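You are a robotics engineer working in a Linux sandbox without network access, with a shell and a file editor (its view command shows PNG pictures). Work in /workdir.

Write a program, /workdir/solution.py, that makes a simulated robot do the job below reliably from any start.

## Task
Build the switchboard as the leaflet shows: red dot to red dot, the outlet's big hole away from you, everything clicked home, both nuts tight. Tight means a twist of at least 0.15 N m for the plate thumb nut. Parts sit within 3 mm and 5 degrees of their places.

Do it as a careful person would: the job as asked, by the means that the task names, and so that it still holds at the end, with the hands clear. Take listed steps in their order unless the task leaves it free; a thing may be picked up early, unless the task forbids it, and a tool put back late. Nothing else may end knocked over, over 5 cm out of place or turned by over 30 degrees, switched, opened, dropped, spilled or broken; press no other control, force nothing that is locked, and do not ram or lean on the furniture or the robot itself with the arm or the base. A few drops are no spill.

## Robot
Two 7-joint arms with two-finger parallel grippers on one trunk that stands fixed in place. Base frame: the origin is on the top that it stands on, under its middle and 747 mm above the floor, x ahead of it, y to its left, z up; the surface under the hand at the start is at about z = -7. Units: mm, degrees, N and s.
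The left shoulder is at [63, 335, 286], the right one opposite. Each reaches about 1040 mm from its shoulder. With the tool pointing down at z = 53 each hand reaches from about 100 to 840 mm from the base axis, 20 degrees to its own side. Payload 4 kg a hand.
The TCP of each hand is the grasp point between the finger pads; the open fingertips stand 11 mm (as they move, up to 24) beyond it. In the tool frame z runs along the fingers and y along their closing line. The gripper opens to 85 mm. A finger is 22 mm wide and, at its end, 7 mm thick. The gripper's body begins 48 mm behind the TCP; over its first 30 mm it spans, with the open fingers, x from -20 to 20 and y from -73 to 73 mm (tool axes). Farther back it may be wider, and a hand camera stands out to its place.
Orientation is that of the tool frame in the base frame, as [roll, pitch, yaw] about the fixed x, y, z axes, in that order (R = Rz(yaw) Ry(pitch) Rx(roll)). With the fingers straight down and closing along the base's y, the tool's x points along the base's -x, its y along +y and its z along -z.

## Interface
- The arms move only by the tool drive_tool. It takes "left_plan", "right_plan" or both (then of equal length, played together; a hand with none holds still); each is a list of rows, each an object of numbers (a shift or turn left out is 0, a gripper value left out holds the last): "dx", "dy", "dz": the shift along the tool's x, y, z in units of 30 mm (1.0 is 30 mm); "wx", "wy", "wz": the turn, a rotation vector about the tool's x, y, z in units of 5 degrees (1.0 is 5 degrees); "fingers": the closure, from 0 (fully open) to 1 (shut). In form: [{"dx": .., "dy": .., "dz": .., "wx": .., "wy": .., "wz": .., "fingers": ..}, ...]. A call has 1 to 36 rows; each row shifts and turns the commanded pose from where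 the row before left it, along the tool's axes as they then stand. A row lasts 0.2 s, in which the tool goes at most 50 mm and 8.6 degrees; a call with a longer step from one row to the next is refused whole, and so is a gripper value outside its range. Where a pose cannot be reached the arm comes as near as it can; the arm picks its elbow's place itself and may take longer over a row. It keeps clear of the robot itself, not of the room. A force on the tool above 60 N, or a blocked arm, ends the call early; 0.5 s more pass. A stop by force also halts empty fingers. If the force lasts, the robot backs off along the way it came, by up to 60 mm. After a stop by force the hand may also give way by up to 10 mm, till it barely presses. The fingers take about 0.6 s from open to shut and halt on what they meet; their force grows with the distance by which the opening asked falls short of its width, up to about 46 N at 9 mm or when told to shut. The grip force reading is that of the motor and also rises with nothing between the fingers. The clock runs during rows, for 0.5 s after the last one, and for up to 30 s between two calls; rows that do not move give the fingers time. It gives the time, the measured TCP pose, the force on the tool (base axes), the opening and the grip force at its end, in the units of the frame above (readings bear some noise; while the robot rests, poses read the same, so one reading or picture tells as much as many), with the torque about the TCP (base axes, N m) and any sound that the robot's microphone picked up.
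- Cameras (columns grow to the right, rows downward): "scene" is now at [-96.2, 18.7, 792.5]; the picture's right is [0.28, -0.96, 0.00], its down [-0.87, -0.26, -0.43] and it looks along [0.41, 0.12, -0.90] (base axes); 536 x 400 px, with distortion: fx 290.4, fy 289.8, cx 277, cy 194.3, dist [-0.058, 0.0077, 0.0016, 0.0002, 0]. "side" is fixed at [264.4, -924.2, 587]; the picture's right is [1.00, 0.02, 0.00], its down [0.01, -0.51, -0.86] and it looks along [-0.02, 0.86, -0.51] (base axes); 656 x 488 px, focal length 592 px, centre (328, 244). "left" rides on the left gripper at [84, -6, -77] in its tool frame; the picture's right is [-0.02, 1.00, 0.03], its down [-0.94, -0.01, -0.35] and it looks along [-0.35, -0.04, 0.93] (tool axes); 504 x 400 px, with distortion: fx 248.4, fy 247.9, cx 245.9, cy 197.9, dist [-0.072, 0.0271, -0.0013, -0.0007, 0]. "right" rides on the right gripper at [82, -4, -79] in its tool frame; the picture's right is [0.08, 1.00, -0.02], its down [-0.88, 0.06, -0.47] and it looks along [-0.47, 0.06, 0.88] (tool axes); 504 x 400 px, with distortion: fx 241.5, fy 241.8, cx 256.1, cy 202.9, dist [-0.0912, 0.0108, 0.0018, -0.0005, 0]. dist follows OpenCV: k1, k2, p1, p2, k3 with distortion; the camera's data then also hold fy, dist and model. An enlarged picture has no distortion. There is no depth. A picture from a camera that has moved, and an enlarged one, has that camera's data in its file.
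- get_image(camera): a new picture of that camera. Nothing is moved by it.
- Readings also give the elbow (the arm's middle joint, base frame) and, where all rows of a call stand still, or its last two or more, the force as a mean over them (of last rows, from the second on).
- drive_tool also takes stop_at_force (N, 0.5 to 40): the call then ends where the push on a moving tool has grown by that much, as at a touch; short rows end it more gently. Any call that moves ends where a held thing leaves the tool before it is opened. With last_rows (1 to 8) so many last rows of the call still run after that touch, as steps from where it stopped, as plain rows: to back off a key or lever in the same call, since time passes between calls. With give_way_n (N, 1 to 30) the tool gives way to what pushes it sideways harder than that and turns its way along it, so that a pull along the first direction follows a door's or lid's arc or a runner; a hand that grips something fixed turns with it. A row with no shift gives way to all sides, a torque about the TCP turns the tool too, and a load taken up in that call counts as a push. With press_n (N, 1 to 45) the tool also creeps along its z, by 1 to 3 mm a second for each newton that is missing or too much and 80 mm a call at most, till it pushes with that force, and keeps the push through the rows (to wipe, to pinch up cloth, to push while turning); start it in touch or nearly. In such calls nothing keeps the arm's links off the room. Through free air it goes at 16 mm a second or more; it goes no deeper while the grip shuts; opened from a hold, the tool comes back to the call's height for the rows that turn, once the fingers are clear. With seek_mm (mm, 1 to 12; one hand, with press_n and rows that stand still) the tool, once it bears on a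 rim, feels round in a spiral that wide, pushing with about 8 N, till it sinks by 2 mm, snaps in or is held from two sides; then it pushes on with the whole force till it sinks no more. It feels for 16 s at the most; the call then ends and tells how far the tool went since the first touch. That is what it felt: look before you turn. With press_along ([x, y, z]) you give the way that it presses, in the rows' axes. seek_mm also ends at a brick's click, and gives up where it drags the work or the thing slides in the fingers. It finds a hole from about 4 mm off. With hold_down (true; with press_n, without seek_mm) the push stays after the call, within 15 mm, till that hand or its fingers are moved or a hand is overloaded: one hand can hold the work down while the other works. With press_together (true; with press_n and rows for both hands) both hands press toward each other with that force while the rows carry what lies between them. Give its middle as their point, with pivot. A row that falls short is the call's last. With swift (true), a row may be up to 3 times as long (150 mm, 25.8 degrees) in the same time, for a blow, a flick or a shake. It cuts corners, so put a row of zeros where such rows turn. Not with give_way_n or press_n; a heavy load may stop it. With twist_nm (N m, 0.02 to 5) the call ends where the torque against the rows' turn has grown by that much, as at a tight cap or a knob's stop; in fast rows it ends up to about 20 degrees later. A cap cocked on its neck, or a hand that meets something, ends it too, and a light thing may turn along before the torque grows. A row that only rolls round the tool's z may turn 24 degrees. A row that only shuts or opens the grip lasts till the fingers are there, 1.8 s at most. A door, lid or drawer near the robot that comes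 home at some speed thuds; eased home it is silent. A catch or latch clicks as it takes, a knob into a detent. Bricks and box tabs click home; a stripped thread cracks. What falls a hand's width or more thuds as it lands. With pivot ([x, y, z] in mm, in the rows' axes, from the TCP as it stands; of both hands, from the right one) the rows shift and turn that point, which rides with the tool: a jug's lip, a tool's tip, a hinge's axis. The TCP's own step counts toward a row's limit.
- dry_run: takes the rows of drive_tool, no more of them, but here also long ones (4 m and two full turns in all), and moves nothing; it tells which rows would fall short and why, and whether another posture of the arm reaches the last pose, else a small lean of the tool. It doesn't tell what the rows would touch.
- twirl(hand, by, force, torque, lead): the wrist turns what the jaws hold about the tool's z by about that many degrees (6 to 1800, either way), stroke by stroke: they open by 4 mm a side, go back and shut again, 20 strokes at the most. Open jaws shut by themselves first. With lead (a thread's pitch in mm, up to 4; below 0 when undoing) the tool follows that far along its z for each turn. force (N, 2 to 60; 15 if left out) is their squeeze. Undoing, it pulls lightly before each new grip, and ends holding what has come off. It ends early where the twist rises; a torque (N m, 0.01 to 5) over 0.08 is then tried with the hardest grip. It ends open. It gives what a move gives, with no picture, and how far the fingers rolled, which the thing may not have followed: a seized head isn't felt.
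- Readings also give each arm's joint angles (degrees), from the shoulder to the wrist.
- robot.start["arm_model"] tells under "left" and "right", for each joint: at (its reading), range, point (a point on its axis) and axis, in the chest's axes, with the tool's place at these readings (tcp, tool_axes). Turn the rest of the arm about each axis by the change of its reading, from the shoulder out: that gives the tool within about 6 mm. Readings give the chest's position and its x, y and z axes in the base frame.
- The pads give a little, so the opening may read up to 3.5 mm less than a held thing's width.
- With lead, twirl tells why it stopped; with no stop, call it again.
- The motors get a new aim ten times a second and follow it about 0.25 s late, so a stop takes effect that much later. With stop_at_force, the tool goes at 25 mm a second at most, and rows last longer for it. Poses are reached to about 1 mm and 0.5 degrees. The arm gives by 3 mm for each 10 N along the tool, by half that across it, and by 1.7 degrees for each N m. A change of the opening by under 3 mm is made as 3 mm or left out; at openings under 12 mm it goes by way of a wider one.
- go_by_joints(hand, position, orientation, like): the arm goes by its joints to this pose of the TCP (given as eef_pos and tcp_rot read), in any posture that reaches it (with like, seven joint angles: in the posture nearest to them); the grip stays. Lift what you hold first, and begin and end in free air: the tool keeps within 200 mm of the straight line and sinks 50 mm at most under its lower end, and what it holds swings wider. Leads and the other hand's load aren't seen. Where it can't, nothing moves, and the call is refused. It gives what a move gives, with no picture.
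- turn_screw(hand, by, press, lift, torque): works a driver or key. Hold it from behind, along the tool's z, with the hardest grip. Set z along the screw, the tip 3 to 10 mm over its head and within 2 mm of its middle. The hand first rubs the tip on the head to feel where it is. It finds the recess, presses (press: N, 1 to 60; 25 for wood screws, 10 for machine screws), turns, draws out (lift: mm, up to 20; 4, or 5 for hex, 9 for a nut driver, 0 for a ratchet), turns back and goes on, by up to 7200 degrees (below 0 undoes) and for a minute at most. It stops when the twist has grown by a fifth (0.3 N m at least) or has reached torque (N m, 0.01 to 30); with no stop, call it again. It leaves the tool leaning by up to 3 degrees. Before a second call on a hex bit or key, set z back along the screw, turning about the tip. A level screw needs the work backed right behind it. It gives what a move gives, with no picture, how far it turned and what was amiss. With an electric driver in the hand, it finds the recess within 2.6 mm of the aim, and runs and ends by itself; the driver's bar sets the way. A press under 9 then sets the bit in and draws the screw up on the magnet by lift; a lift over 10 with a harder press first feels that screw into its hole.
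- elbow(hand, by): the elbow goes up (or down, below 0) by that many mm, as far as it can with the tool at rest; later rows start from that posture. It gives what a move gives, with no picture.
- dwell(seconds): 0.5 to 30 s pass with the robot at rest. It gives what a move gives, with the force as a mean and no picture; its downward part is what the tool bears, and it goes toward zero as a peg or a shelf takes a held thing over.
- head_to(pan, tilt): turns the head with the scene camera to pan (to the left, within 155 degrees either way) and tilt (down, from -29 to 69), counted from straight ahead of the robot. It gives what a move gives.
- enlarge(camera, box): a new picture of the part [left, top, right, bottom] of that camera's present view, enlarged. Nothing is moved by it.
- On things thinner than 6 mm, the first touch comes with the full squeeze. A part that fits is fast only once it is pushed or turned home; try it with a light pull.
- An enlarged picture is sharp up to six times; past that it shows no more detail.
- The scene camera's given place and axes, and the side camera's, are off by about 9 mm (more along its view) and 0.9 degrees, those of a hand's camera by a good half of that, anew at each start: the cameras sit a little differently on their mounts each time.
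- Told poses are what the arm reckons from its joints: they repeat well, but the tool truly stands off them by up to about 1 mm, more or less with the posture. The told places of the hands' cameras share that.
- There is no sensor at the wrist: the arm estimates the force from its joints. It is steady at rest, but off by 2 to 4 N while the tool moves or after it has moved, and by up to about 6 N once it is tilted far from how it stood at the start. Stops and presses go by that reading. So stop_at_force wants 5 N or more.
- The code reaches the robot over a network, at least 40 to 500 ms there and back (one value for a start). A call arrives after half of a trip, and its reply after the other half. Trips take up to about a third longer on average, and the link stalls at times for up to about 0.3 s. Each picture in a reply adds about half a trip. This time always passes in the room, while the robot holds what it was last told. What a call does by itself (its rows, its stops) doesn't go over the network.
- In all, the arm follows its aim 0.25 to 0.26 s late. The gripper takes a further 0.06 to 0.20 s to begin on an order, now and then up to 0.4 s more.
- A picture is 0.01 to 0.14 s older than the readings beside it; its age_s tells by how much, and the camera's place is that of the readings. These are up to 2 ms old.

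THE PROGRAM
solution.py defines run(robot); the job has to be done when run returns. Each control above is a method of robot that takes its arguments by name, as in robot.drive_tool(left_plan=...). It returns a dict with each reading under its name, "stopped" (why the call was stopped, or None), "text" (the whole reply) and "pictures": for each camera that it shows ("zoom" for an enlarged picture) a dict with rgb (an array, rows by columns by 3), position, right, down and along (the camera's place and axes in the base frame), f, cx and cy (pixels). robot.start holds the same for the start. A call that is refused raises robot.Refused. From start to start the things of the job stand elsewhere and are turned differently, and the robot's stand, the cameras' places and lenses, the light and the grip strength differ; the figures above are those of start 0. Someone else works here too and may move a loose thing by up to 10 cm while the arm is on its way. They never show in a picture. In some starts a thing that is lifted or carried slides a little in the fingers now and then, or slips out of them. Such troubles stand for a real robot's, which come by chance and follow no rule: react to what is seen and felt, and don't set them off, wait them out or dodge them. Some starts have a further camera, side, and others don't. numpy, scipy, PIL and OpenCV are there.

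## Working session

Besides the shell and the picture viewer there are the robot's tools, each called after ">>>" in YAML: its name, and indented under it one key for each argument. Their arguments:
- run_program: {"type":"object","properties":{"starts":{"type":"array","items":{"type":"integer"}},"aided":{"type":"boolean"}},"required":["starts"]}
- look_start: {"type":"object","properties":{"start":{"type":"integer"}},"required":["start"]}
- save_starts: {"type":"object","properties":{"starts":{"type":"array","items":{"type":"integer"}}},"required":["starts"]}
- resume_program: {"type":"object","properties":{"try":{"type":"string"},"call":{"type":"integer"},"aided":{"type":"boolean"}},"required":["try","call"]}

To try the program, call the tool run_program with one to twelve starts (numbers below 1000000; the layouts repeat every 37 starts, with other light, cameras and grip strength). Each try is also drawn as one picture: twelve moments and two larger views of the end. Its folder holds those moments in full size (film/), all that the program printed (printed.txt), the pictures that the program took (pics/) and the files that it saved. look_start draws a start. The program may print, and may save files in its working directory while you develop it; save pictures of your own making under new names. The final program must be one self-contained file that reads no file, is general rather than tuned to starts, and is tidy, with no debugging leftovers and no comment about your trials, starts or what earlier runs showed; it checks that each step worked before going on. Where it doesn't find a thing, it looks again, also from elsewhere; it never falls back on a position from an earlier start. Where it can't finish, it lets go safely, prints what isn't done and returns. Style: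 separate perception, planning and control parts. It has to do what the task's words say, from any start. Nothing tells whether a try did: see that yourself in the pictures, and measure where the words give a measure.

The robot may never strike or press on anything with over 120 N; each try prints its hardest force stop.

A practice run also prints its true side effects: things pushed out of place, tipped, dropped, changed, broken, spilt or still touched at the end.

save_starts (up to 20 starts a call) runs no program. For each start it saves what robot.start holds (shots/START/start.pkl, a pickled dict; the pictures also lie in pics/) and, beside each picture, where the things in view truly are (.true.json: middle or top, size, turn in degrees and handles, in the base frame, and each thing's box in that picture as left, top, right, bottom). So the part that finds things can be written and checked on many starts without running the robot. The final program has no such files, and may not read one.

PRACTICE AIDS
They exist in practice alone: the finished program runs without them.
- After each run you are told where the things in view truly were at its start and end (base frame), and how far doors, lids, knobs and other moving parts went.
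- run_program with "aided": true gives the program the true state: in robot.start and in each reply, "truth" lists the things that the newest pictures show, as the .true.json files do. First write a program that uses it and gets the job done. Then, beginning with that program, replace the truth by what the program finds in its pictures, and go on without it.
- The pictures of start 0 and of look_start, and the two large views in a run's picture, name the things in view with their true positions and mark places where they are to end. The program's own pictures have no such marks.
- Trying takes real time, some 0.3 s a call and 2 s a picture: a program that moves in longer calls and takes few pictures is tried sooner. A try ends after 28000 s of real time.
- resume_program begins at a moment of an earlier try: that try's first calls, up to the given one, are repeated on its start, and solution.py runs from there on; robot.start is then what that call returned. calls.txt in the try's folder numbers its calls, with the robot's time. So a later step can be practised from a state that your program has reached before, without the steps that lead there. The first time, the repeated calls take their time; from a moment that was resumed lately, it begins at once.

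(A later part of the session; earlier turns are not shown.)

>>> run_program:
  starts: [5,7,10,11,12,13]
  aided: true

```text
start 5: the program ran to its end; ended at 2116 s after 995 calls; force stops 0; side effects: none; picture: runs/025_start5/film.png
truly, at the start (base frame, mm): module grid middle [443.0, 157.0, 13.0], turned -91.0 degrees; face plate middle [466.0, -251.0, 13.0], turned -95.0 degrees; fuse module middle [77.0, 217.0, 11.0], turned 55.0 degrees; indicator module middle [325.0, -338.0, 11.0], turned 52.0 degrees; outlet module middle [519.0, 150.0, 14.0], turned 148.0 degrees; switch module middle [139.0, -51.0, 11.0], turned -112.0 degrees; switch module middle [204.0, 364.0, 11.0], turned -26.0 degrees; switch module middle [261.0, 321.0, 11.0], turned -146.0 degrees; switch module middle [241.0, -495.0, 11.0], turned 147.0 degrees; switch module middle [309.0, -423.0, 11.0], turned -150.0 degrees; bell push module middle [297.0, 233.0, 11.0], turned -77.0 degrees; fan regulator module middle [97.0, -236.0, 20.0], turned -179.0 degrees; fuse carrier middle [186.0, -379.0, 6.0], turned -178.0 degrees; regulator cap middle [179.0, -213.0, 7.0], turned -176.0 degrees; plate thumb nut middle [215.0, -140.0, 7.0], turned -135.0 degrees; plate thumb nut middle [166.0, 190.0, 7.0], turned 116.0 degrees
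truly, at the end (base frame, mm): module grid middle [316.0, -57.0, 49.0], turned -87.0 degrees; face plate middle [316.0, -57.0, 58.0], turned -87.0 degrees; fuse module middle [311.0, 73.0, 55.0], turned -87.0 degrees; indicator module middle [312.0, 49.0, 54.0], turned 93.0 degrees; outlet module middle [313.0, 13.0, 53.0], turned -87.0 degrees; switch module middle [315.0, -22.0, 55.0], turned -87.0 degrees; switch module middle [320.0, -117.0, 55.0], turned -87.0 degrees; switch module middle [316.0, -46.0, 55.0], turned -87.0 degrees; switch module middle [318.0, -93.0, 55.0], turned -87.0 degrees; switch module middle [317.0, -69.0, 56.0], turned -87.0 degrees; bell push module middle [321.0, -140.0, 55.0], turned -87.0 degrees; fan regulator module middle [322.0, -176.0, 58.0], turned -87.0 degrees; fuse carrier middle [311.0, 73.0, 79.0], turned -88.0 degrees; regulator cap middle [322.0, -176.0, 76.0], turned -152.0 degrees; plate thumb nut middle [324.0, -226.0, 70.0], turned 103.0 degrees; plate thumb nut middle [307.0, 112.0, 70.0], turned -52.0 degrees
The switchboard is built.

start 7: the program ran to its end; ended at 1993 s after 893 calls; force stops 0; side effects: none; picture: runs/025_start7/film.png
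truly, at the start (base frame, mm): module grid middle [407.0, -291.0, 8.0], turned 100.0 degrees; face plate middle [397.0, 139.0, 8.0], turned 84.0 degrees; fuse module middle [25.0, -415.0, 6.0], turned 74.0 degrees; indicator module middle [294.0, 423.0, 6.0], turned -71.0 degrees; outlet module middle [115.0, -203.0, 10.0], turned 75.0 degrees; switch module middle [485.0, -298.0, 6.0], turned -87.0 degrees; switch module middle [268.0, 232.0, 6.0], turned 112.0 degrees; switch module middle [281.0, -456.0, 6.0], turned 32.0 degrees; switch module middle [252.0, 337.0, 6.0], turned -96.0 degrees; switch module middle [161.0, 320.0, 6.0], turned -174.0 degrees; bell push module middle [333.0, -556.0, 6.0], turned -168.0 degrees; fan regulator module middle [18.0, 149.0, 15.0], turned 132.0 degrees; fuse carrier middle [154.0, -110.0, 2.0], turned 67.0 degrees; regulator cap middle [186.0, 208.0, 2.0], turned 38.0 degrees; plate thumb nut middle [131.0, 28.0, 2.0], turned -68.0 degrees; plate thumb nut middle [181.0, -312.0, 2.0], turned 110.0 degrees
truly, at the end (base frame, mm): module grid middle [275.0, -74.0, 47.0], turned -87.0 degrees; face plate middle [275.0, -74.0, 55.0], turned 93.0 degrees; fuse module middle [266.0, 62.0, 52.0], turned 94.0 degrees; indicator module middle [268.0, 37.0, 51.0], turned -87.0 degrees; outlet module middle [270.0, 0.0, 50.0], turned -87.0 degrees; switch module middle [274.0, -62.0, 53.0], turned -86.0 degrees; switch module middle [273.0, -37.0, 52.0], turned -87.0 degrees; switch module middle [276.0, -87.0, 52.0], turned -87.0 degrees; switch module middle [277.0, -111.0, 52.0], turned -87.0 degrees; switch module middle [279.0, -136.0, 53.0], turned -87.0 degrees; bell push module middle [280.0, -161.0, 53.0], turned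 -86.0 degrees; fan regulator module middle [282.0, -198.0, 55.0], turned -87.0 degrees; fuse carrier middle [266.0, 62.0, 77.0], turned -86.0 degrees; regulator cap middle [282.0, -198.0, 74.0], turned 72.0 degrees; plate thumb nut middle [264.0, 103.0, 68.0], turned 115.0 degrees; plate thumb nut middle [286.0, -251.0, 68.0], turned -98.0 degrees
The switchboard is built.

start 10: the program ran to its end; ended at 2222 s after 969 calls; force stops 0; side effects: none; picture: runs/025_start10/film.png
truly, at the start (base frame, mm): module grid middle [449.0, -152.0, 5.0], turned 94.0 degrees; face plate middle [463.0, 271.0, 0.0], turned -78.0 degrees; fuse module middle [195.0, -347.0, 1.0], turned -68.0 degrees; indicator module middle [351.0, -343.0, 1.0], turned -70.0 degrees; outlet module middle [218.0, -42.0, 5.0], turned 86.0 degrees; switch module middle [303.0, -465.0, 1.0], turned -167.0 degrees; switch module middle [272.0, -234.0, 1.0], turned -1.0 degrees; switch module middle [373.0, 185.0, 1.0], turned -114.0 degrees; switch module middle [362.0, 258.0, 1.0], turned -12.0 degrees; switch module middle [305.0, 278.0, 1.0], turned 20.0 degrees; bell push module middle [241.0, 453.0, 1.0], turned -54.0 degrees; fan regulator module middle [303.0, 521.0, 10.0], turned 175.0 degrees; fuse carrier middle [158.0, -143.0, -2.0], turned -69.0 degrees; regulator cap middle [243.0, 271.0, -2.0], turned 132.0 degrees; plate thumb nut middle [83.0, -258.0, -2.0], turned 165.0 degrees; plate thumb nut middle [174.0, 82.0, -2.0], turned -158.0 degrees
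truly, at the end (base frame, mm): module grid middle [291.0, 48.0, 37.0], turned -85.0 degrees; face plate middle [291.0, 49.0, 44.0], turned -85.0 degrees; fuse module middle [280.0, 167.0, 42.0], turned -85.0 degrees; indicator module middle [282.0, 146.0, 41.0], turned 95.0 degrees; outlet module middle [285.0, 113.0, 40.0], turned -85.0 degrees; switch module middle [294.0, 16.0, 43.0], turned -85.0 degrees; switch module middle [291.0, 38.0, 42.0], turned -84.0 degrees; switch module middle [288.0, 81.0, 42.0], turned -84.0 degrees; switch module middle [290.0, 59.0, 42.0], turned -85.0 degrees; switch module middle [296.0, -6.0, 42.0], turned -85.0 degrees; bell push module middle [298.0, -27.0, 42.0], turned -85.0 degrees; fan regulator module middle [300.0, -60.0, 45.0], turned 96.0 degrees; fuse carrier middle [280.0, 167.0, 64.0], turned -85.0 degrees; regulator cap middle [300.0, -60.0, 61.0], turned 118.0 degrees; plate thumb nut middle [304.0, -105.0, 56.0], turned 155.0 degrees; plate thumb nut middle [276.0, 204.0, 56.0], turned -90.0 degrees
The switchboard is built.

start 11: the program ran to its end; ended at 2310 s after 908 calls; force stops 0; side effects: none; picture: runs/025_start11/film.png
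truly, at the start (base frame, mm): module grid middle [424.0, 163.0, 5.0], turned -101.0 degrees; face plate middle [379.0, -240.0, 5.0], turned -104.0 degrees; fuse module middle [161.0, 261.0, 2.0], turned -137.0 degrees; indicator module middle [478.0, -202.0, 2.0], turned 173.0 degrees; outlet module middle [261.0, -452.0, 6.0], turned -17.0 degrees; switch module middle [215.0, 389.0, 2.0], turned -118.0 degrees; switch module middle [350.0, 232.0, 2.0], turned 76.0 degrees; switch module middle [183.0, -297.0, 2.0], turned -51.0 degrees; switch module middle [549.0, 175.0, 2.0], turned -65.0 degrees; bell push module middle [160.0, 5.0, 2.0], turned 37.0 degrees; fan regulator module middle [264.0, 485.0, 11.0], turned -28.0 degrees; fuse carrier middle [135.0, -77.0, -2.0], turned -127.0 degrees; regulator cap middle [198.0, -430.0, -1.0], turned -117.0 degrees; plate thumb nut middle [97.0, 112.0, -1.0], turned -66.0 degrees; plate thumb nut middle [259.0, -348.0, -1.0], turned 159.0 degrees; leaflet middle [626.0, -194.0, 115.0], turned -95.0 degrees
truly, at the end (base frame, mm): module grid middle [256.0, -31.0, 42.0], turned -96.0 degrees; face plate middle [256.0, -31.0, 51.0], turned -96.0 degrees; fuse module middle [270.0, 103.0, 48.0], turned -96.0 degrees; indicator module middle [267.0, 78.0, 47.0], turned -95.0 degrees; outlet module middle [263.0, 42.0, 46.0], turned -96.0 degrees; switch module middle [253.0, -68.0, 48.0], turned -95.0 degrees; switch module middle [250.0, -92.0, 48.0], turned -96.0 degrees; switch module middle [260.0, 5.0, 48.0], turned -96.0 degrees; switch module middle [258.0, -19.0, 48.0], turned -96.0 degrees; switch module middle [255.0, -43.0, 48.0], turned -95.0 degrees; bell push module middle [248.0, -116.0, 48.0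], turned -96.0 degrees; fan regulator module middle [244.0, -153.0, 51.0], turned 84.0 degrees; fuse carrier middle [270.0, 103.0, 73.0], turned 84.0 degrees; regulator cap middle [244.0, -153.0, 70.0], turned -121.0 degrees; plate thumb nut middle [273.0, 144.0, 63.0], turned 96.0 degrees; plate thumb nut middle [238.0, -204.0, 63.0], turned -56.0 degrees
The switchboard is built.

start 12: the program ran to its end; ended at 2443 s after 983 calls; force stops 0; side effects: none; picture: runs/025_start12/film.png
truly, at the start (base frame, mm): module grid middle [435.0, 46.0, 10.0], turned -88.0 degrees; face plate middle [446.0, -442.0, 12.0], turned -80.0 degrees; fuse module middle [131.0, -194.0, 9.0], turned -21.0 degrees; indicator module middle [83.0, -49.0, 9.0], turned -139.0 degrees; outlet module middle [233.0, 189.0, 12.0], turned -34.0 degrees; switch module middle [208.0, -591.0, 9.0], turned -72.0 degrees; switch module middle [472.0, -197.0, 9.0], turned -98.0 degrees; switch module middle [347.0, 50.0, 9.0], turned 1.0 degrees; switch module middle [272.0, 61.0, 9.0], turned -157.0 degrees; switch module middle [273.0, -517.0, 9.0], turned 112.0 degrees; bell push module middle [202.0, -174.0, 9.0], turned -179.0 degrees; fan regulator module middle [194.0, -278.0, 17.0], turned 98.0 degrees; fuse carrier middle [341.0, -511.0, 5.0], turned -95.0 degrees; regulator cap middle [491.0, -322.0, 6.0], turned -159.0 degrees; plate thumb nut middle [144.0, -485.0, 6.0], turned -160.0 degrees; plate thumb nut middle [117.0, -614.0, 6.0], turned -30.0 degrees
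truly, at the end (base frame, mm): module grid middle [294.0, -234.0, 46.0], turned -90.0 degrees; face plate middle [294.0, -234.0, 54.0], turned 90.0 degrees; fuse module middle [295.0, -109.0, 52.0], turned 90.0 degrees; indicator module middle [295.0, -132.0, 51.0], turned 90.0 degrees; outlet module middle [294.0, -166.0, 49.0], turned -90.0 degrees; switch module middle [294.0, -268.0, 51.0], turned -90.0 degrees; switch module middle [294.0, -200.0, 51.0], turned -90.0 degrees; switch module middle [294.0, -223.0, 51.0], turned -91.0 degrees; switch module middle [294.0, -291.0, 51.0], turned -90.0 degrees; switch module middle [294.0, -245.0, 51.0], turned -90.0 degrees; bell push module middle [294.0, -314.0, 51.0], turned -90.0 degrees; fan regulator module middle [293.0, -348.0, 54.0], turned 90.0 degrees; fuse carrier middle [295.0, -109.0, 74.0], turned -90.0 degrees; regulator cap middle [293.0, -348.0, 72.0], turned 121.0 degrees; plate thumb nut middle [294.0, -71.0, 66.0], turned -41.0 degrees; plate thumb nut middle [293.0, -396.0, 66.0], turned -58.0 degrees
The switchboard is built.

start 13: the program ran to its end; ended at 2765 s after 1278 calls; force stops 0; side effects: none; picture: runs/025_start13/film.png
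truly, at the start (base frame, mm): module grid middle [452.0, 179.0, 13.0], turned -86.0 degrees; face plate middle [469.0, -248.0, 13.0], turned -81.0 degrees; fuse module middle [217.0, 313.0, 10.0], turned -137.0 degrees; indicator module middle [337.0, 263.0, 10.0], turned -114.0 degrees; outlet module middle [200.0, -137.0, 14.0], turned -130.0 degrees; switch module middle [256.0, -523.0, 10.0], turned 163.0 degrees; switch module middle [290.0, 364.0, 10.0], turned 116.0 degrees; switch module middle [182.0, -446.0, 10.0], turned -149.0 degrees; switch module middle [381.0, 478.0, 10.0], turned -54.0 degrees; switch module middle [388.0, 123.0, 10.0], turned -179.0 degrees; bell push module middle [482.0, -499.0, 10.0], turned 161.0 degrees; fan regulator module middle [97.0, 171.0, 19.0], turned 0.0 degrees; fuse carrier middle [288.0, -325.0, 6.0], turned -67.0 degrees; regulator cap middle [164.0, -36.0, 7.0], turned 116.0 degrees; plate thumb nut middle [144.0, 205.0, 7.0], turned -123.0 degrees; plate thumb nut middle [276.0, -400.0, 7.0], turned -53.0 degrees
truly, at the end (base frame, mm): module grid middle [308.0, -48.0, 49.0], turned -88.0 degrees; face plate middle [308.0, -48.0, 57.0], turned -88.0 degrees; fuse module middle [304.0, 81.0, 54.0], turned -88.0 degrees; indicator module middle [305.0, 58.0, 53.0], turned -88.0 degrees; outlet module middle [306.0, 22.0, 52.0], turned -88.0 degrees; switch module middle [308.0, -60.0, 54.0], turned -88.0 degrees; switch module middle [310.0, -107.0, 54.0], turned -88.0 degrees; switch module middle [308.0, -36.0, 54.0], turned -88.0 degrees; switch module middle [309.0, -83.0, 54.0], turned -89.0 degrees; switch module middle [307.0, -13.0, 54.0], turned -89.0 degrees; bell push module middle [310.0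, -130.0, 54.0], turned -88.0 degrees; fan regulator module middle [311.0, -165.0, 57.0], turned 92.0 degrees; fuse carrier middle [304.0, 81.0, 78.0], turned 92.0 degrees; regulator cap middle [311.0, -165.0, 75.0], turned 136.0 degrees; plate thumb nut middle [303.0, 121.0, 69.0], turned 100.0 degrees; plate thumb nut middle [312.0, -215.0, 69.0], turned 174.0 degrees
The switchboard is built.
```

```bash
cd /workdir && cat dev/p.sh && dev/p.sh 025 2>&1 | cut -c1-200 | head -90
```

```text
#!/bin/bash
# troubles of all starts of a run
for d in /workdir/runs/$1_start*; do echo "== ${d##*/} $(grep -m1 -o 'box \[.*' $d/out.txt | sed 's/  */ /g') $(grep -c 'note .*T \(none\|WRONG\)' $d/out.txt) false, $(grep -c NOFOLLOW $d/out.txt) nofollow, $(grep -c sought $d/out.txt) sought"; grep "PRINT Try\|PRINT Stop\|REFUSED\|Traceback\|blocked\|out of reach" $d/out.txt | sed 's/PRINT Trying again: //' | cut -c1-${2:-110}; done
== 025_start10 box [289.8 49.2 33. ] -84.83 0.9157 0.94 0 false, 0 nofollow, 1 sought
[1475 c736] the regulator slipped in the left hand.
== 025_start11 box [255.5 -30.7 38.1] -95.66 1.03 0.94 0 false, 0 nofollow, 0 sought
== 025_start12 box [ 293.6 -233.3 42.1] -90.12 0.9607 0.92 0 false, 0 nofollow, 1 sought
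[1260 c588] the switch slipped in the left hand.
== 025_start13 box [307.6 -47.1 43.9] -88.49 0.9907 0.96 0 false, 216 nofollow, 4 sought
[963 c513] no hand can take the switch.
[996 c562] no hand can take the switch.
[1232 c740] the switch slipped in the left hand.
[1940 c1073] the carrier isn't where it was.
[2560 c1215] the nut doesn't get tight.
[2586 c1225] the nut has shifted.
[2601 c1234] the fingers didn't get the nut.
== 025_start5 box [315.9 -57.1 44.9] -87.29 0.9998 0.93 0 false, 20 nofollow, 1 sought
[1039 c565] the switch slipped in the right hand.
[1161 c634] the switch isn't where it was.
== 025_start7 box [275.3 -74.3 42.1] -86.49 1.0455 0.94 0 false, 0 nofollow, 4 sought
```

View /workdir/runs/025_start13/film.png

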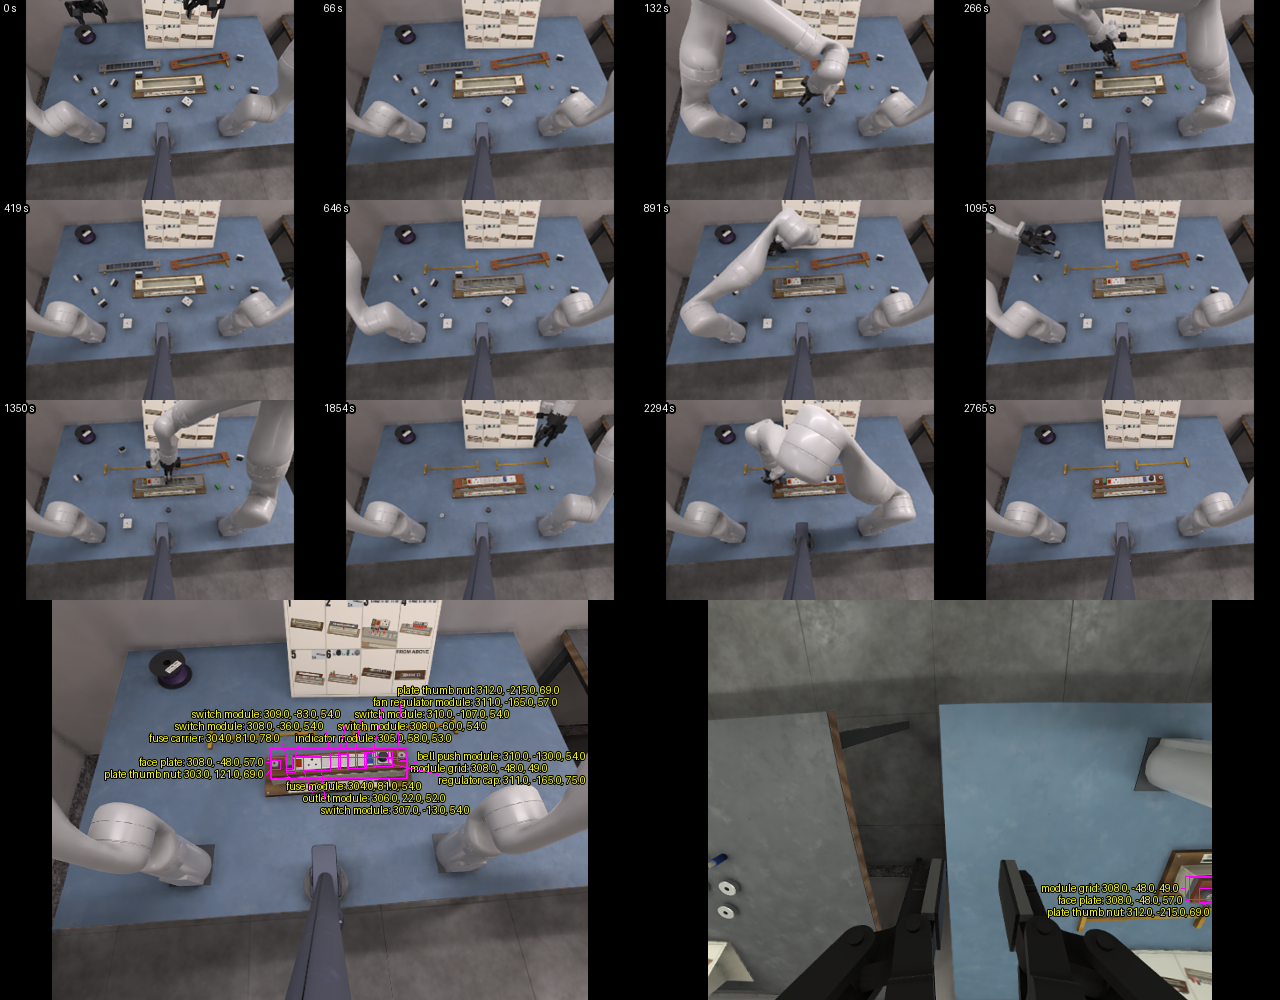

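```bash
cd /workdir && cat dev/r.sh; dev/r.sh 025_start13 1130 1280 210 2>&1 | head -90
```

```text
#!/bin/bash
# r.sh RUN from to [width] [exclude]: log lines of a range of calls
awk -v a=$2 -v b=$3 '{c=$2;gsub(/[^0-9]/,"",c); if(c+0>=a && c+0<=b) print}' /workdir/runs/$1/out.txt | grep -v "changed by as much\|${5:- mv \| posture \| odd \| still }" | sed 's/array//g;s/\[ */[/g;s/  */ /g' | cut -c1-${4:-140}
[2077 c1134] laid True [0.3 -0.3 2.3] [0.4 2.6 0.3]
[2080 c1136] ADVANCE carrier [156. -190. 9.1] rss 276 cpu 168
[2080 c1136] move carrier left 4.4 final lean 0 w 31 51 togo 0.0
[2094 c1141] confirm [0.2 -0.8 0. ] [-0. 0. 0.1] m 0.80 s 1.00 T [0.2 0.2 -0.9] tilt 0
[2100 c1144] grip 0.3 [-0.5 0.1 0.1] [0.3 -0.9 0.5] 37.2
[2109 c1149] load [0.3 -0. 0.2] [0. 0. 0.] m 0.59 s 1.00 T [0.4 0.5 -1. ] tilt 0
[2109 c1150] align grid [-0.9 -0.3 -0.4] -0.2 0.99 190
[2113 c1152] trimmed [0.3 0.2 7.8] [-0.1 0.2 0.1]
[2116 c1153] felt True [0.2 0. 1.3] [0.2 -0.1 0.2] [-0. 0.1 0.1]
[2118 c1154] .. heard: snap
[2120 c1155] pressed 22 [0.5 0.2 0.1]
[2120 c1155] ACCEPT carrier
[2123 c1157] ADVANCE nut [143.4 205.2 6.3] rss 276 cpu 168
[2138 c1161] move nut right 8.2 final lean 0 w 22 42 togo 0.0
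[2151 c1166] confirm [0.5 -0.2 -0. ] [0. 0.1 0. ] m 0.67 s 0.95 T [-0.1 -0. -0.7] tilt 0
[2158 c1170] grip -0.4 [-0.3 0.4 0.4] [0.5 -0.7 -1.4] 36.1
[2166 c1175] load [-0. -0.1 -0. ] [-0. 0.1 -0. ] m 0.63 s 0.99 T [0.6 0.1 -0.7] tilt 0
[2166 c1176] align box [-0. 0.2 0. ] 0.03 0.98 321
[2170 c1178] trimmed [0.2 0.2 13.7] [0. -0.1 -0.1]
[2172 c1179] felt True [0. -0.1 6.8] [0.7 -0.3 -0.9] [-0.1 -0. 0.1]
[2234 c1180] .. fingers rolled: 900.0 strokes: 6
[2234 c1180] twirl None [-0.3 0.2 -3.2] [-1.1 1.6 -180. ] 32.4
[2294 c1181] .. fingers rolled: 820.0 strokes: 6
[2294 c1181] twirl None [-0.6 -0.2 -5.2] [0.5 -1.2 79.5] 32.4
[2347 c1182] .. fingers rolled: 516.0 strokes: 5 stopped: the twist at the wrist rose to the torque asked for
[2347 c1182] twirl the twist at the wrist rose to the torque asked for [-0.2 0.2 -6.6] [0.1 -1.6 129.6] 31.6
[2359 c1183] .. fingers rolled: 1.0 strokes: 2 stopped: the twist at the wrist rose to the torque asked for
[2370 c1191] align box [-0.4 -0.1 -0. ] -0.02 1.0 307
[2370 c1191] verify nut 2.2 0.1 0.5 m 0.30 s 0.94 T [0.4 0. -0.7] tilt 0
[2370 c1191] ACCEPT nut
[2370 c1191] ADVANCE nut [276.9 -400.3 6.7] rss 276 cpu 170
[2370 c1191] move nut right 15.9 final lean 4 w 22 42 togo 0.0
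[2382 c1196] confirm [-0.1 -0.1 -0. ] [0. 0. 0.] m 0.68 s 0.91 T [0.8 -0.4 -0.3] tilt 0
[2388 c1199] grip -0.8 [1.2 -0.4 0. ] [2.3 0. -0.8] 36.8
[2395 c1204] load [0. -0. -0.] [-0. 0.1 -0. ] m 0.55 s 1.00 T [0. 0.8 -0. ] tilt 1
[2395 c1205] align box [0.1 -0. -0. ] 0.05 0.86 151
[2401 c1208] trimmed [-0.1 -0.6 14.1] [0.2 -0.1 -0.1]
[2403 c1209] felt True [0.6 0.2 7.5] [0.8 0.2 -1.7] [-0.3 -0.1 -0. ]
[2464 c1210] .. fingers rolled: 900.0 strokes: 6
[2464 c1210] twirl None [-1.5 0.9 -0.8] [8.7 -8.9 179.2] 31.6
[2528 c1211] .. fingers rolled: 900.0 strokes: 6
[2528 c1211] twirl None [-0.8 0. 0.1] [0.5 -0.1 -0.9] 31.6
[2554 c1212] .. fingers rolled: 41.0 strokes: 1 stopped: the grip shut on nothing
[2554 c1212] twirl the grip shut on nothing [-0.7 -0.8 3.6] [-7.7 8.6 -170.1] 0.0
[2556 c1213] .. fingers rolled: 0.0 strokes: 0 stopped: the jaws are shut, and hold nothing
[2560 c1215] PRINT Trying again: the nut doesn't get tight.
[2561 c1216] ADVANCE nut [312.4 -215.3 78.9] rss 276 cpu 170
[2572 c1219] move nut left 2.9 final lean 0 w 22 42 togo 0.0
[2586 c1225] confirm [3.9 -3.7 -0. ] [0.3 3.2 0.1] m 0.26 s 0.64 T [4.3 -4. 8.9] tilt 0
[2586 c1225] PRINT Trying again: the nut has shifted.
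[2588 c1226] ADVANCE nut [316.3 -219. 78.9] rss 276 cpu 171
[2588 c1226] move nut left 1.6 final lean 1 w 22 42 togo 0.0
[2593 c1230] confirm [-0.2 2.1 -0. ] [4.1 10.4 -0.4] m 0.15 s 0.68 T [4.1 -1.9 8.9] tilt 0
[2599 c1233] grip -22.0 [-0.3 0.2 0.6] [0.4 -1. -0.2] 30.0
[2601 c1234] PRINT Trying again: the fingers didn't get the nut.
[2630 c1246] note nut [311.5 -214.7 69.5] 4 m 0.28 s 0.92 T [-0.5 0.3 -0.5] tilt 0
[2630 c1246] ADVANCE nut [311.5 -214.7 69.5] rss 276 cpu 172
[2640 c1249] move nut left 3.8 final lean 0 w 22 42 togo 0.0
[2654 c1254] confirm [-0. 0.3 -0. ] [-0. -0.1 0. ] m 0.13 s 0.89 T [-0.5 0.5 -0.5] tilt 0
[2663 c1259] grip 0.0 [-0.3 0.3 0.6] [0.9 -0.3 -0.2] 36.9
[2713 c1261] .. fingers rolled: 423.0 strokes: 5 stopped: the twist at the wrist rose to the torque asked for
[2713 c1261] twirl the twist at the wrist rose to the torque asked for [0.1 0.1 -1.7] [-0.5 -0.5 97.5] 33.5
[2725 c1262] .. fingers rolled: 11.0 strokes: 2 stopped: the twist at the wrist rose to the torque asked for
[2755 c1275] align box [-0.1 -0.4 0.1] 0.0 0.95 393
[2755 c1275] verify nut 2.2 0.5 0.9 m 0.28 s 0.90 T [-0.3 0.4 -0.7] tilt 0
[2755 c1275] ACCEPT nut
[2765 c1278] PRINT The switchboard is built.
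[2765 c1278] END rss 276 cpu 173
```

```bash
cd /workdir && dev/r.sh 025_start13 455 640 260 2>&1 | awk '/NOFOLLOW/{n++; if(n%25!=1) next} {print}' | head -40; grep -a NOFOLLOW runs/025_start5/out.txt | awk 'NR%8==1' | cut -c1-330
```

```text
[946 c457] grip 0.1 [0.4 -0.5 -0.4] [-0.7 -0.6 -1.1] 36.7
[960 c463] laid True [0.4 -0.2 0.1] [1.4 1.7 0.5]
[963 c465] ADVANCE switch [540. 386. 15.4] rss 251 cpu 60
[963 c465] move switch left 2.7 final lean 0 w 40 60 togo 0.0
[963 c469] move switch left 5.0 final lean 11 w 40 60 togo 0.0
[963 c473] move switch left 6.7 final lean 11 w 40 60 togo 0.0
[963 c477] move switch left 6.8 final lean 0 w 40 60 togo 0.0
[963 c481] move switch left 7.2 final lean 21 w 40 60 togo 0.0
[963 c485] move switch left 3.8 [540. 386. 14.2] lean 11 w 23 43 togo 0.0
[963 c489] move switch left 5.6 [540. 386. 14.2] lean 21 w 40 60 togo 0.0
[963 c493] move switch left 5.8 [540. 386. 14.2] lean 11 w 40 60 togo 0.0
[963 c497] move switch left 5.9 [540. 386. 14.2] lean 21 w 23 43 togo 0.0
[963 c501] move switch left 7.0 [540. 386. 14.2] lean 11 w 40 60 togo 0.0
[963 c505] move switch left 7.6 [540. 410. 14.2] lean 11 w 23 43 togo 0.0
[963 c509] move switch left 7.7 [540. 386. 14.2] lean 0 w 23 43 togo 0.0
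[963 c513] PRINT Trying again: no hand can take the switch.
[996 c514] ADVANCE switch [540. 386. 15.4] rss 251 cpu 75
[996 c514] move switch left 2.7 final lean 0 w 40 60 togo 0.0
[996 c518] move switch left 5.0 final lean 11 w 40 60 togo 0.0
[996 c522] move switch left 6.7 final lean 11 w 40 60 togo 0.0
[996 c526] move switch left 6.8 final lean 0 w 40 60 togo 0.0
[996 c530] move switch left 7.2 final lean 21 w 40 60 togo 0.0
[996 c534] move switch left 3.8 [540. 386. 14.2] lean 11 w 23 43 togo 0.0
[996 c538] move switch left 5.6 [540. 386. 14.2] lean 21 w 40 60 togo 0.0
[996 c542] move switch left 5.8 [540. 386. 14.2] lean 11 w 40 60 togo 0.0
[996 c546] move switch left 5.9 [540. 386. 14.2] lean 21 w 23 43 togo 0.0
[996 c550] move switch left 7.0 [540. 386. 14.2] lean 11 w 40 60 togo 0.0
[996 c554] move switch left 7.6 [540. 410. 14.2] lean 11 w 23 43 togo 0.0
[996 c558] move switch left 7.7 [540. 386. 14.2] lean 0 w 23 43 togo 0.0
[996 c562] PRINT Trying again: no hand can take the switch.
[1030 c563] ADVANCE switch [540. 386. 15.4] rss 251 cpu 92
[1030 c563] move switch left 4.7 final lean 0 w 40 60 togo 0.0
[1030 c567] move switch left 6.9 final lean 11 w 40 60 togo 0.0
[1030 c571] move switch left 7.8 final lean 0 w 40 60 togo 0.0
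[1030 c575] move switch left 8.7 final lean 21 w 40 60 togo 0.0
[1030 c579] move switch left 9.4 final lean 11 w 40 60 togo 0.0
[1030 c583] move switch left 5.5 [540. 386. 14.2] lean 11 w 23 43 togo 0.0
[1030 c587] move switch left 6.5 [540. 386. 14.2] lean 21 w 40 60 togo 0.0
[1030 c591] move switch left 7.2 [540. 386. 14.2] lean 21 w 23 43 togo 0.0
[1030 c595] move switch left 7.4 [540. 386. 14.2] lean 11 w 40 60 togo 0.0
[1365 c743]  NOFOLLOW left 43 [ 107.5 -236.6   43. ] row 24, 25 (row 24: the arm would meet the other arm; short by 193.0 mm and 0.0 degrees; another posture of the arm reaches the last pose)
[1365 c751]  NOFOLLOW left 43 [ 107.5 -236.6   43. ] row 24, 25 (row 24: the arm would meet the other arm; short by 193.0 mm and 0.0 degrees; another posture of the arm reaches the last pose)
[1365 c759]  NOFOLLOW left 43 [ 107.5 -236.6   43. ] row 24, 25 (row 24: the arm would meet the other arm; short by 193.0 mm and 0.0 degrees; another posture of the arm reaches the last pose)
```

```bash
cd /workdir && grep -a NOFOLLOW runs/025_start13/out.txt | awk 'NR%20==1' | cut -c1-300; dev/r.sh 025_start13 600 745 150 2>&1 | grep -v "move switch" | head -30; cat src/n_plan.py
```

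```text
[963 c466]  NOFOLLOW left 40 [540.4 388.5  39.7] row 1, 2, 3, 4, 5, 6 (row 1: joint 6 at its end (1 is at the shoulder); short by 113.0 mm and 1.0 degrees; another posture of the arm reaches the last pose)
[963 c486]  NOFOLLOW left 28 [543.8 387.9  42.8] row 1, 2, 3, 4, 5, 6 (row 1: joint 6 at its end (1 is at the shoulder); short by 108.0 mm and 1.0 degrees; another posture of the arm reaches the last pose)
[963 c506]  NOFOLLOW left 51 [537.1 389.1  42.8] row 1, 2, 3, 4, 5, 6 (row 1: joint 6 at its end (1 is at the shoulder); short by 113.0 mm and 1.0 degrees; another posture of the arm reaches the last pose)
[996 c527]  NOFOLLOW left 19 [540.4 388.5  39.7] row 1, 2, 3, 4, 5, 6, 7, 8, 9, 10 (row 1: joint 6 at its end (1 is at the shoulder); short by 105.0 mm and 1.0 degrees; another posture of the arm reaches the last pose)
[996 c547]  NOFOLLOW left 26 [546.7 387.3  43.4] row 1, 2, 3, 4, 5, 6, 7, 8, 9, 10 (row 1: joint 6 at its end (1 is at the shoulder); short by 105.0 mm and 1.0 degrees; another posture of the arm reaches the last pose)
[1030 c568]  NOFOLLOW left 37 [541.  391.6  41.4] row 1, 2, 3, 4, 5, 6 (row 1: joint 6 at its end (1 is at the shoulder); short by 125.0 mm and 0.0 degrees; another posture of the arm reaches the last pose)
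[1030 c588]  NOFOLLOW left 20 [539.4 382.7  42.1] row 1, 2, 3, 4, 5, 6, 7, 8, 9, 10 (row 1: joint 6 at its end (1 is at the shoulder); short by 125.0 mm and 0.0 degrees; another posture of the arm reaches the last pose)
[1089 c623]  NOFOLLOW left 37 [541.  391.6  41.4] row 1, 2, 3, 4, 5, 6 (row 1: joint 6 at its end (1 is at the shoulder); short by 96.0 mm and 2.0 degrees; another posture of the arm reaches the last pose)
[1089 c643]  NOFOLLOW left 20 [539.4 382.7  42.1] row 1, 2, 3, 4, 5, 6, 7, 8, 9, 10 (row 1: joint 6 at its end (1 is at the shoulder); short by 96.0 mm and 2.0 degrees; another posture of the arm reaches the last pose)
[1149 c678]  NOFOLLOW left 37 [541.  391.6  41.4] row 1, 2, 3, 4, 5, 6 (row 1: joint 6 at its end (1 is at the shoulder); short by 94.0 mm and 1.0 degrees; another posture of the arm reaches the last pose)
[1149 c698]  NOFOLLOW left 20 [539.4 382.7  42.1] row 1, 2, 3, 4, 5, 6, 7, 8, 9, 10 (row 1: joint 6 at its end (1 is at the shoulder); short by 94.0 mm and 1.0 degrees; another posture of the arm reaches the last pose)
[1064 c607] confirm [0.2 0. -0. ] [0.1 0. -0. ] m 0.82 s 0.87 T [-0.8 0. -0.6] tilt 0
[1070 c610] grip 0.1 [-0. -0. -0.2] [-0.2 3.9 0.3] 36.8
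[1085 c616] laid False [0.1 -0.4 0. ] [-1.3 2.4 4.3]
[1089 c618] ADVANCE switch [540. 386. 15.4] rss 251 cpu 105
[1124 c662] confirm [-0. -0.6 0. ] [0.1 0. -0.1] m 0.82 s 0.93 T [-0. 0.4 -0.6] tilt 0
[1131 c665] grip 0.1 [-0.5 -0.2 -0.5] [1.7 2. -0.9] 36.6
[1145 c671] laid False [-0.3 0.3 0.1] [-1.1 2.2 5. ]
[1149 c673] ADVANCE switch [540. 386. 15.4] rss 251 cpu 119
[1183 c717] confirm [-0.3 0. 0. ] [0. -0. -0.1] m 0.81 s 0.88 T [-0.3 0. -0.6] tilt 0
[1190 c720] grip 0.1 [-0.6 -0. -0.4] [1.3 2.8 -0.1] 36.6
[1204 c726] laid False [0.3 0.2 -0.1] [0.1 2. 2. ]
[1208 c728] ADVANCE switch [540. 386. 15.4] rss 251 cpu 133
[1218 c733] confirm [0.4 0.3 0. ] [-0. 0.1 0.3] m 0.81 s 1.00 T [-0.6 0.3 -0.6] tilt 0
[1225 c736] grip 0.1 [-0.6 -0.5 0.3] [-0.5 0.7 -0.2] 36.5
[1232 c740] .. stopped in row 13 (left hand): the held thing left the tool; the commanded pose is now the measured one
[1232 c740] PRINT Trying again: the switch slipped in the left hand.


# The leans about the fingers' closing line at which a part may be taken, with their costs.
LEANS = {0: 0, 11: 2, -11: 2, 21: 4, -21: 4, 30: 7, -28: 5, -33: 7, 45: 9, 57: 9, 62: 7, 66: 9}
PAD = 11.0


class Grasp:
    """A way to hold a part: `pose` is the tool's, `within` the part's pose in the tool frame."""

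    def __init__(self, kind, pose, within, width, cost):
        self.kind, self.pose, self.within, self.width, self.cost = kind, pose, within, width, cost
        self.opening = min(width + 20, 85)

    def above(self, height):
        """The tool's pose that far up the way by which it comes in."""
        closing = self.pose[:3, 1]
        return shift(*height * unit(UP - closing * closing[2])) @ self.pose

    def agrees_with(self, width):
        return -4.5 < width - self.width < 3

    def raise_by(self, height):
        raised = shift(z=height) @ self.pose
        self.pose, self.within = raised, inverse(raised) @ self.pose @ self.within

    @property
    def suits_seat(self):
        """Whether the part can be fitted as it is held."""
        tool = inverse(self.within)
        tips = apply(tool, [(x, 0, tip_reach(self.width)) for x in (-PAD, PAD)])
        most_lean = 8 if self.kind.name == "nut" else 33
        return (abs(tool[1, 1]) > 0.97 and angle_between(tool[:3, 2], -UP) < most_lean
                and min(self.kind.lowest - 1.3, 0.8) < tips[:, 2].min() < self.kind.grip_middle[2] + 2.5)


def same_poses(part):
    """The poses that all describe a part as it lies."""
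    up = part.pose[2, :3]
    angles = part.kind.turns or (range(0, 360, 20) if abs(up[2]) > 0.9 else [heading(up)])
    return [part.pose @ turn(z=angle) for angle in angles]


def grasps(part):
    """All ways to take a part, each as deep as its support, its seat and a quarter turn allow."""
    kind = part.kind
    axes = {1: 0} if kind.long or kind.turns is None else {1: 0, 0: 1, 2: 15}
    offsets = (0, 25, -25, 50, -50, 80, -80) if kind.long else (0,)
    leans = {**LEANS, 4: 6, -4: 6, 7: 12, -7: 12} if kind.name == "nut" else LEANS
    for pose, axis, side, lean, offset in itertools.product(same_poses(part), axes, (1, -1), leans, offsets):
        closing = side * np.eye(3)[axis]
        slant = abs(closing @ pose[2, :3])
        if slant > 0.7 or (kind.long and abs(lean) > 25):
            continue
        up = unit(pose[2, :3] - closing * (closing @ pose[2, :3]))
        tool = np.eye(4)
        tool[:3, :3] = np.column_stack([np.cross(up, closing), closing, -up]) @ turn(y=lean)[:3, :3]
        middle, size = (kind.middle, kind.size) if axis == 2 else (kind.grip_middle, kind.grip_size)
        tip = middle + 6 * tool[:3, 2] + [offset, 0, 0]
        normals = [up, np.sign(lean) * np.cross(closing, up)] if abs(lean) > 25 else [up]
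        limits = [(normal, np.min(kind.corners @ normal) + 2) for normal in normals]
        if up[2] > 0.8 and abs(lean) <= 30:
            limits = [(UP, kind.lowest)]
            tip[0] += 2.5 * kind.in_row  # keeps the pads off the module that was fitted before
        for normal, level in limits:
            tip += normal * max(level - normal @ tip + PAD * abs(normal @ tool[:3, 0]), 0)
        tool[:3, 3] = tip - tip_reach(size[axis]) * tool[:3, 2]
        cost = leans[lean] + axes[axis] + abs(offset) / 12 + 15 * slant
        yield Grasp(kind, pose @ tool, inverse(tool), size[axis], cost)


def clear_grasps(room, part):
    """The grasps for which the hand has room, if need be less open or a little higher."""
    clear = []
    for width, group in itertools.groupby(sorted(grasps(part), key=lambda g: g.width), lambda g: g.width):
        group = list(group)
        poses = np.array([grasp.pose for grasp in group])
        openings = np.minimum(width + np.array([20, 13, 7]), 85)
        shut = np.minimum(room.finger_room(poses, width) - 1.0, room.hand_room(poses, width))
        lacks = -np.array([np.minimum(room.finger_room(poses, opening) - 1.0, room.hand_room(poses, opening))
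                           for opening in openings]).clip(max=np.minimum(shut, 0))
        costs = np.where(lacks < (3 if part.kind.long else 5), 2 * lacks + [[0], [1.5], [5]], np.inf)
        for grasp, lack, cost in zip(group, lacks.T, costs.T):
            if cost.min() < np.inf:
                grasp.opening, grasp.cost = openings[cost.argmin()], grasp.cost + cost.min()
                grasp.raise_by(lack[cost.argmin()])
                clear.append(grasp)
    return clear


def reach_costs(arm, poses, above=50.0):
    """Postures for tool poses, and what it costs to be there and somewhat higher."""
    postures, strain = arm.model.postures(poses)
    return postures, 0.12 * np.maximum(strain, arm.model.postures(shift(z=above) @ poses)[1])


def turns_to_go(poses):
    """Quarter turns that a part needs to stand upright."""
    return np.rint(angle_between(poses[..., :3, 2], UP) / 90)


Move = collections.namedtuple("Move", "cost arm grasp place final")


class Planner:
    """Finds the next move of a part toward its seat: straight there, or by way of a free spot on the table."""

    def __init__(self, crew, part, seat):
        self.crew, self.part, self.seat, self.kind = crew, part, seat, part.kind
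        self.room = Room(crew.scene, part)

    def moves(self, whim):
        """Moves that bring the part on: the best, then ones with other grasps. With more whim they vary more."""
        choice = clear_grasps(self.room, self.part)
        for grasp, extra in zip(choice, np.random.default_rng(whim).uniform(0, 3, len(choice))):
            grasp.cost += extra * max(whim - 1, 0)
        for attempt in range(12):
            fitting = self._fitting_moves(choice) if attempt < 5 else []
            move = next(iter(fitting or filter(self._leads_on, self._table_moves(choice))), None)
            if not move:
                break
            yield move
            for grasp in choice:
                turned_by = angle_between(grasp.pose[:3, :3].T, move.grasp.pose[:3, :3].T)
                grasp.cost += 3 * (turned_by[2] < 8) + 10 * (turned_by.max() < 3)

    def places_aside(self, arm):
        """Poses at which the arm can lay down the part that it holds, if need be on an edge."""
        arm.load.pose = arm.pose
        for lying in [*sorted(ways_to_lie(arm.load), key=turns_to_go), lying_like(self.part.pose, self.kind)]:
            yield from (place for _, place in self.spots(arm, arm.load, arm.joints, lying))

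    def _picks(self, choice):
        """For each arm the grasps that it reaches, with postures and costs."""
        for arm in self.crew.arms if choice else ():
            postures, costs = reach_costs(arm, np.array([grasp.pose for grasp in choice]))
            costs += [grasp.cost for grasp in choice] + 0.3 * arm.model.effort(arm.joints, postures)
            order = np.argsort(costs)[:np.isfinite(costs).sum()]
            if len(order):
                yield arm, [choice[i] for i in order], postures[order], costs[order] + (arm is not self.crew.working)

    def _fitting_moves(self, choice):
        moves = []
        for arm, held, postures, costs in self._picks([grasp for grasp in choice if grasp.suits_seat]):
            for angle in (0,) if self.kind.turns else (45,) if self.kind.name == "nut" else (-30, 0, 30):
                place = self.seat @ turn(z=angle)
                goals = place @ inverse(np.array([grasp.within for grasp in held]))
                ends, more = reach_costs(arm, goals)
                more += 0.5 * arm.model.effort(postures, ends)
                if self.kind.name == "nut":
                    more += 0.1 * np.maximum(-40 - ends[:, 6], 0)  # leaves the wrist room to screw
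                fits = np.isfinite(more) & (self.room.hand_room(goals, held[0].width + 10) > 0)
                moves += [Move(costs[i] + more[i], arm, held[i], place, True) for i in np.flatnonzero(fits)]
        return sorted(moves, key=lambda move: move.cost)

    def _table_moves(self, choice):
        moves = []
        for arm, held, postures, costs in self._picks(choice):
            options = [(cost + 25 * turns_to_go(lying), grasp, posture, lying)
                       for grasp, posture, cost in zip(held, postures, costs) for lying in ways_to_lie(grasp)]
            options.sort(key=lambda option: option[0])
            for _, group in itertools.groupby(options, lambda option: turns_to_go(option[3])):
                for cost, grasp, posture, lying in itertools.islice(group, 4):
                    moves += [Move(cost + more, arm, grasp, place, False)
                              for more, place in self.spots(arm, grasp, posture, lying)]
        return sorted(moves, key=lambda move: move.cost)[:80]

    def _leads_on(self, move):
        """Whether the part can be fitted, or turned further, from where a move leaves it."""
        choice = clear_grasps(self.room, Part(self.kind, move.place))
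        if turns_to_go(move.place) == 0:
            return bool(self._fitting_moves(choice))
        return any(turns_to_go(lying) < turns_to_go(move.place) and cost < 14
                   for _, held, _, costs in self._picks(choice)
                   for grasp, cost in zip(held, costs) for lying in ways_to_lie(grasp))

    def _free_points(self):
        """Free points of the table, with a cost for being cramped or unhandy for an arm that reaches the seat."""
        scene = self.crew.scene
        space = Plan.depth_in((self.room.heights < scene.level + 1) & scene.free)[::12, ::12]
        points, space = Plan.points(scene.level)[::12, ::12][space > 34], space[space > 34]
        unhandy = []
        for arm in self.crew.arms:
            distance, to_seat = (norm((place - arm.model.shoulder)[..., :2]) for place in (points, self.seat[:3, 3]))
            unhandy.append(0.06 * np.maximum(np.abs(distance - 450) - 130, 0) + 0.1 * max(abs(to_seat - 465) - 215, 0))
        cramped = 0.1 * np.maximum(75 - space, 0) + 0.04 * np.maximum(150 - points[:, 0], 0)
        return points, np.min(unhandy, axis=0) + cramped

    def spots(self, arm, grasp, posture, lying):
        """A few good poses, well apart and with their costs, at which a held part can be laid down so."""
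        points, costs = self._free_points
        yaws = np.outer(np.arange(0, 360, 20), UP)
        places = turns(np.tile(yaws, (len(points), 1)), np.repeat(points, len(yaws), axis=0)) @ lying
        goals = places @ inverse(grasp.within)
        ends, more = reach_costs(arm, goals, 30.0)
        costs = np.repeat(costs, len(yaws)) + more + arm.model.effort(posture, ends)
        costs += norm(goals[:, :3, 3] - grasp.pose[:3, 3]) / 150
        spots = []
        order = np.argsort(costs)[:np.isfinite(costs).sum()]
        for chunk in np.array_split(order, len(order) // 150 + 1) if len(order) else ():
            fits = ((self.room.hand_room(goals[chunk], grasp.opening) > 0)
                    & (self.room.finger_room(goals[chunk], grasp.opening, 6) > -0.5)
                    & (self.room.headroom(apply(places[chunk], self.kind.skin), 12).min(axis=-1) > -1.5))
            for i in chunk[fits]:
                if all(max(np.divide(gap(places[i], place), (120, 70))) > 1 for _, place in spots):
                    spots.append((costs[i], places[i]))
                if len(spots) == 4:
                    return spots
        return spots


def ways_to_lie(grasp):
    """Poses over the origin in which a held part can be laid on a level top without the hand touching it."""
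    poses = []
    for face in (np.eye(4), turn(y=90), turn(y=-90), turn(x=90), turn(x=-90), turn(x=180)):
        tool = face @ inverse(grasp.within)
        if abs(tool[2, 1]) < 0.3 and -36 < np.degrees(np.arctan2(tool[2, 0], -tool[2, 2])) < 68:
            poses.append(lying_like(face, grasp.kind))
    return poses


def misfit(part, seat):
    """How far a part's farthest corner is beside its seated place, and how far above it."""
    twist = heading((inverse(seat) @ part.pose)[:3, 0])
    nearest = min(part.kind.turns or [twist], key=lambda angle: abs(wrap(angle - twist)))
    off = part.corners - apply(seat @ turn(z=nearest), part.kind.corners)
    return norm(off[:, :2]).max(), off[:, 2].max()
```

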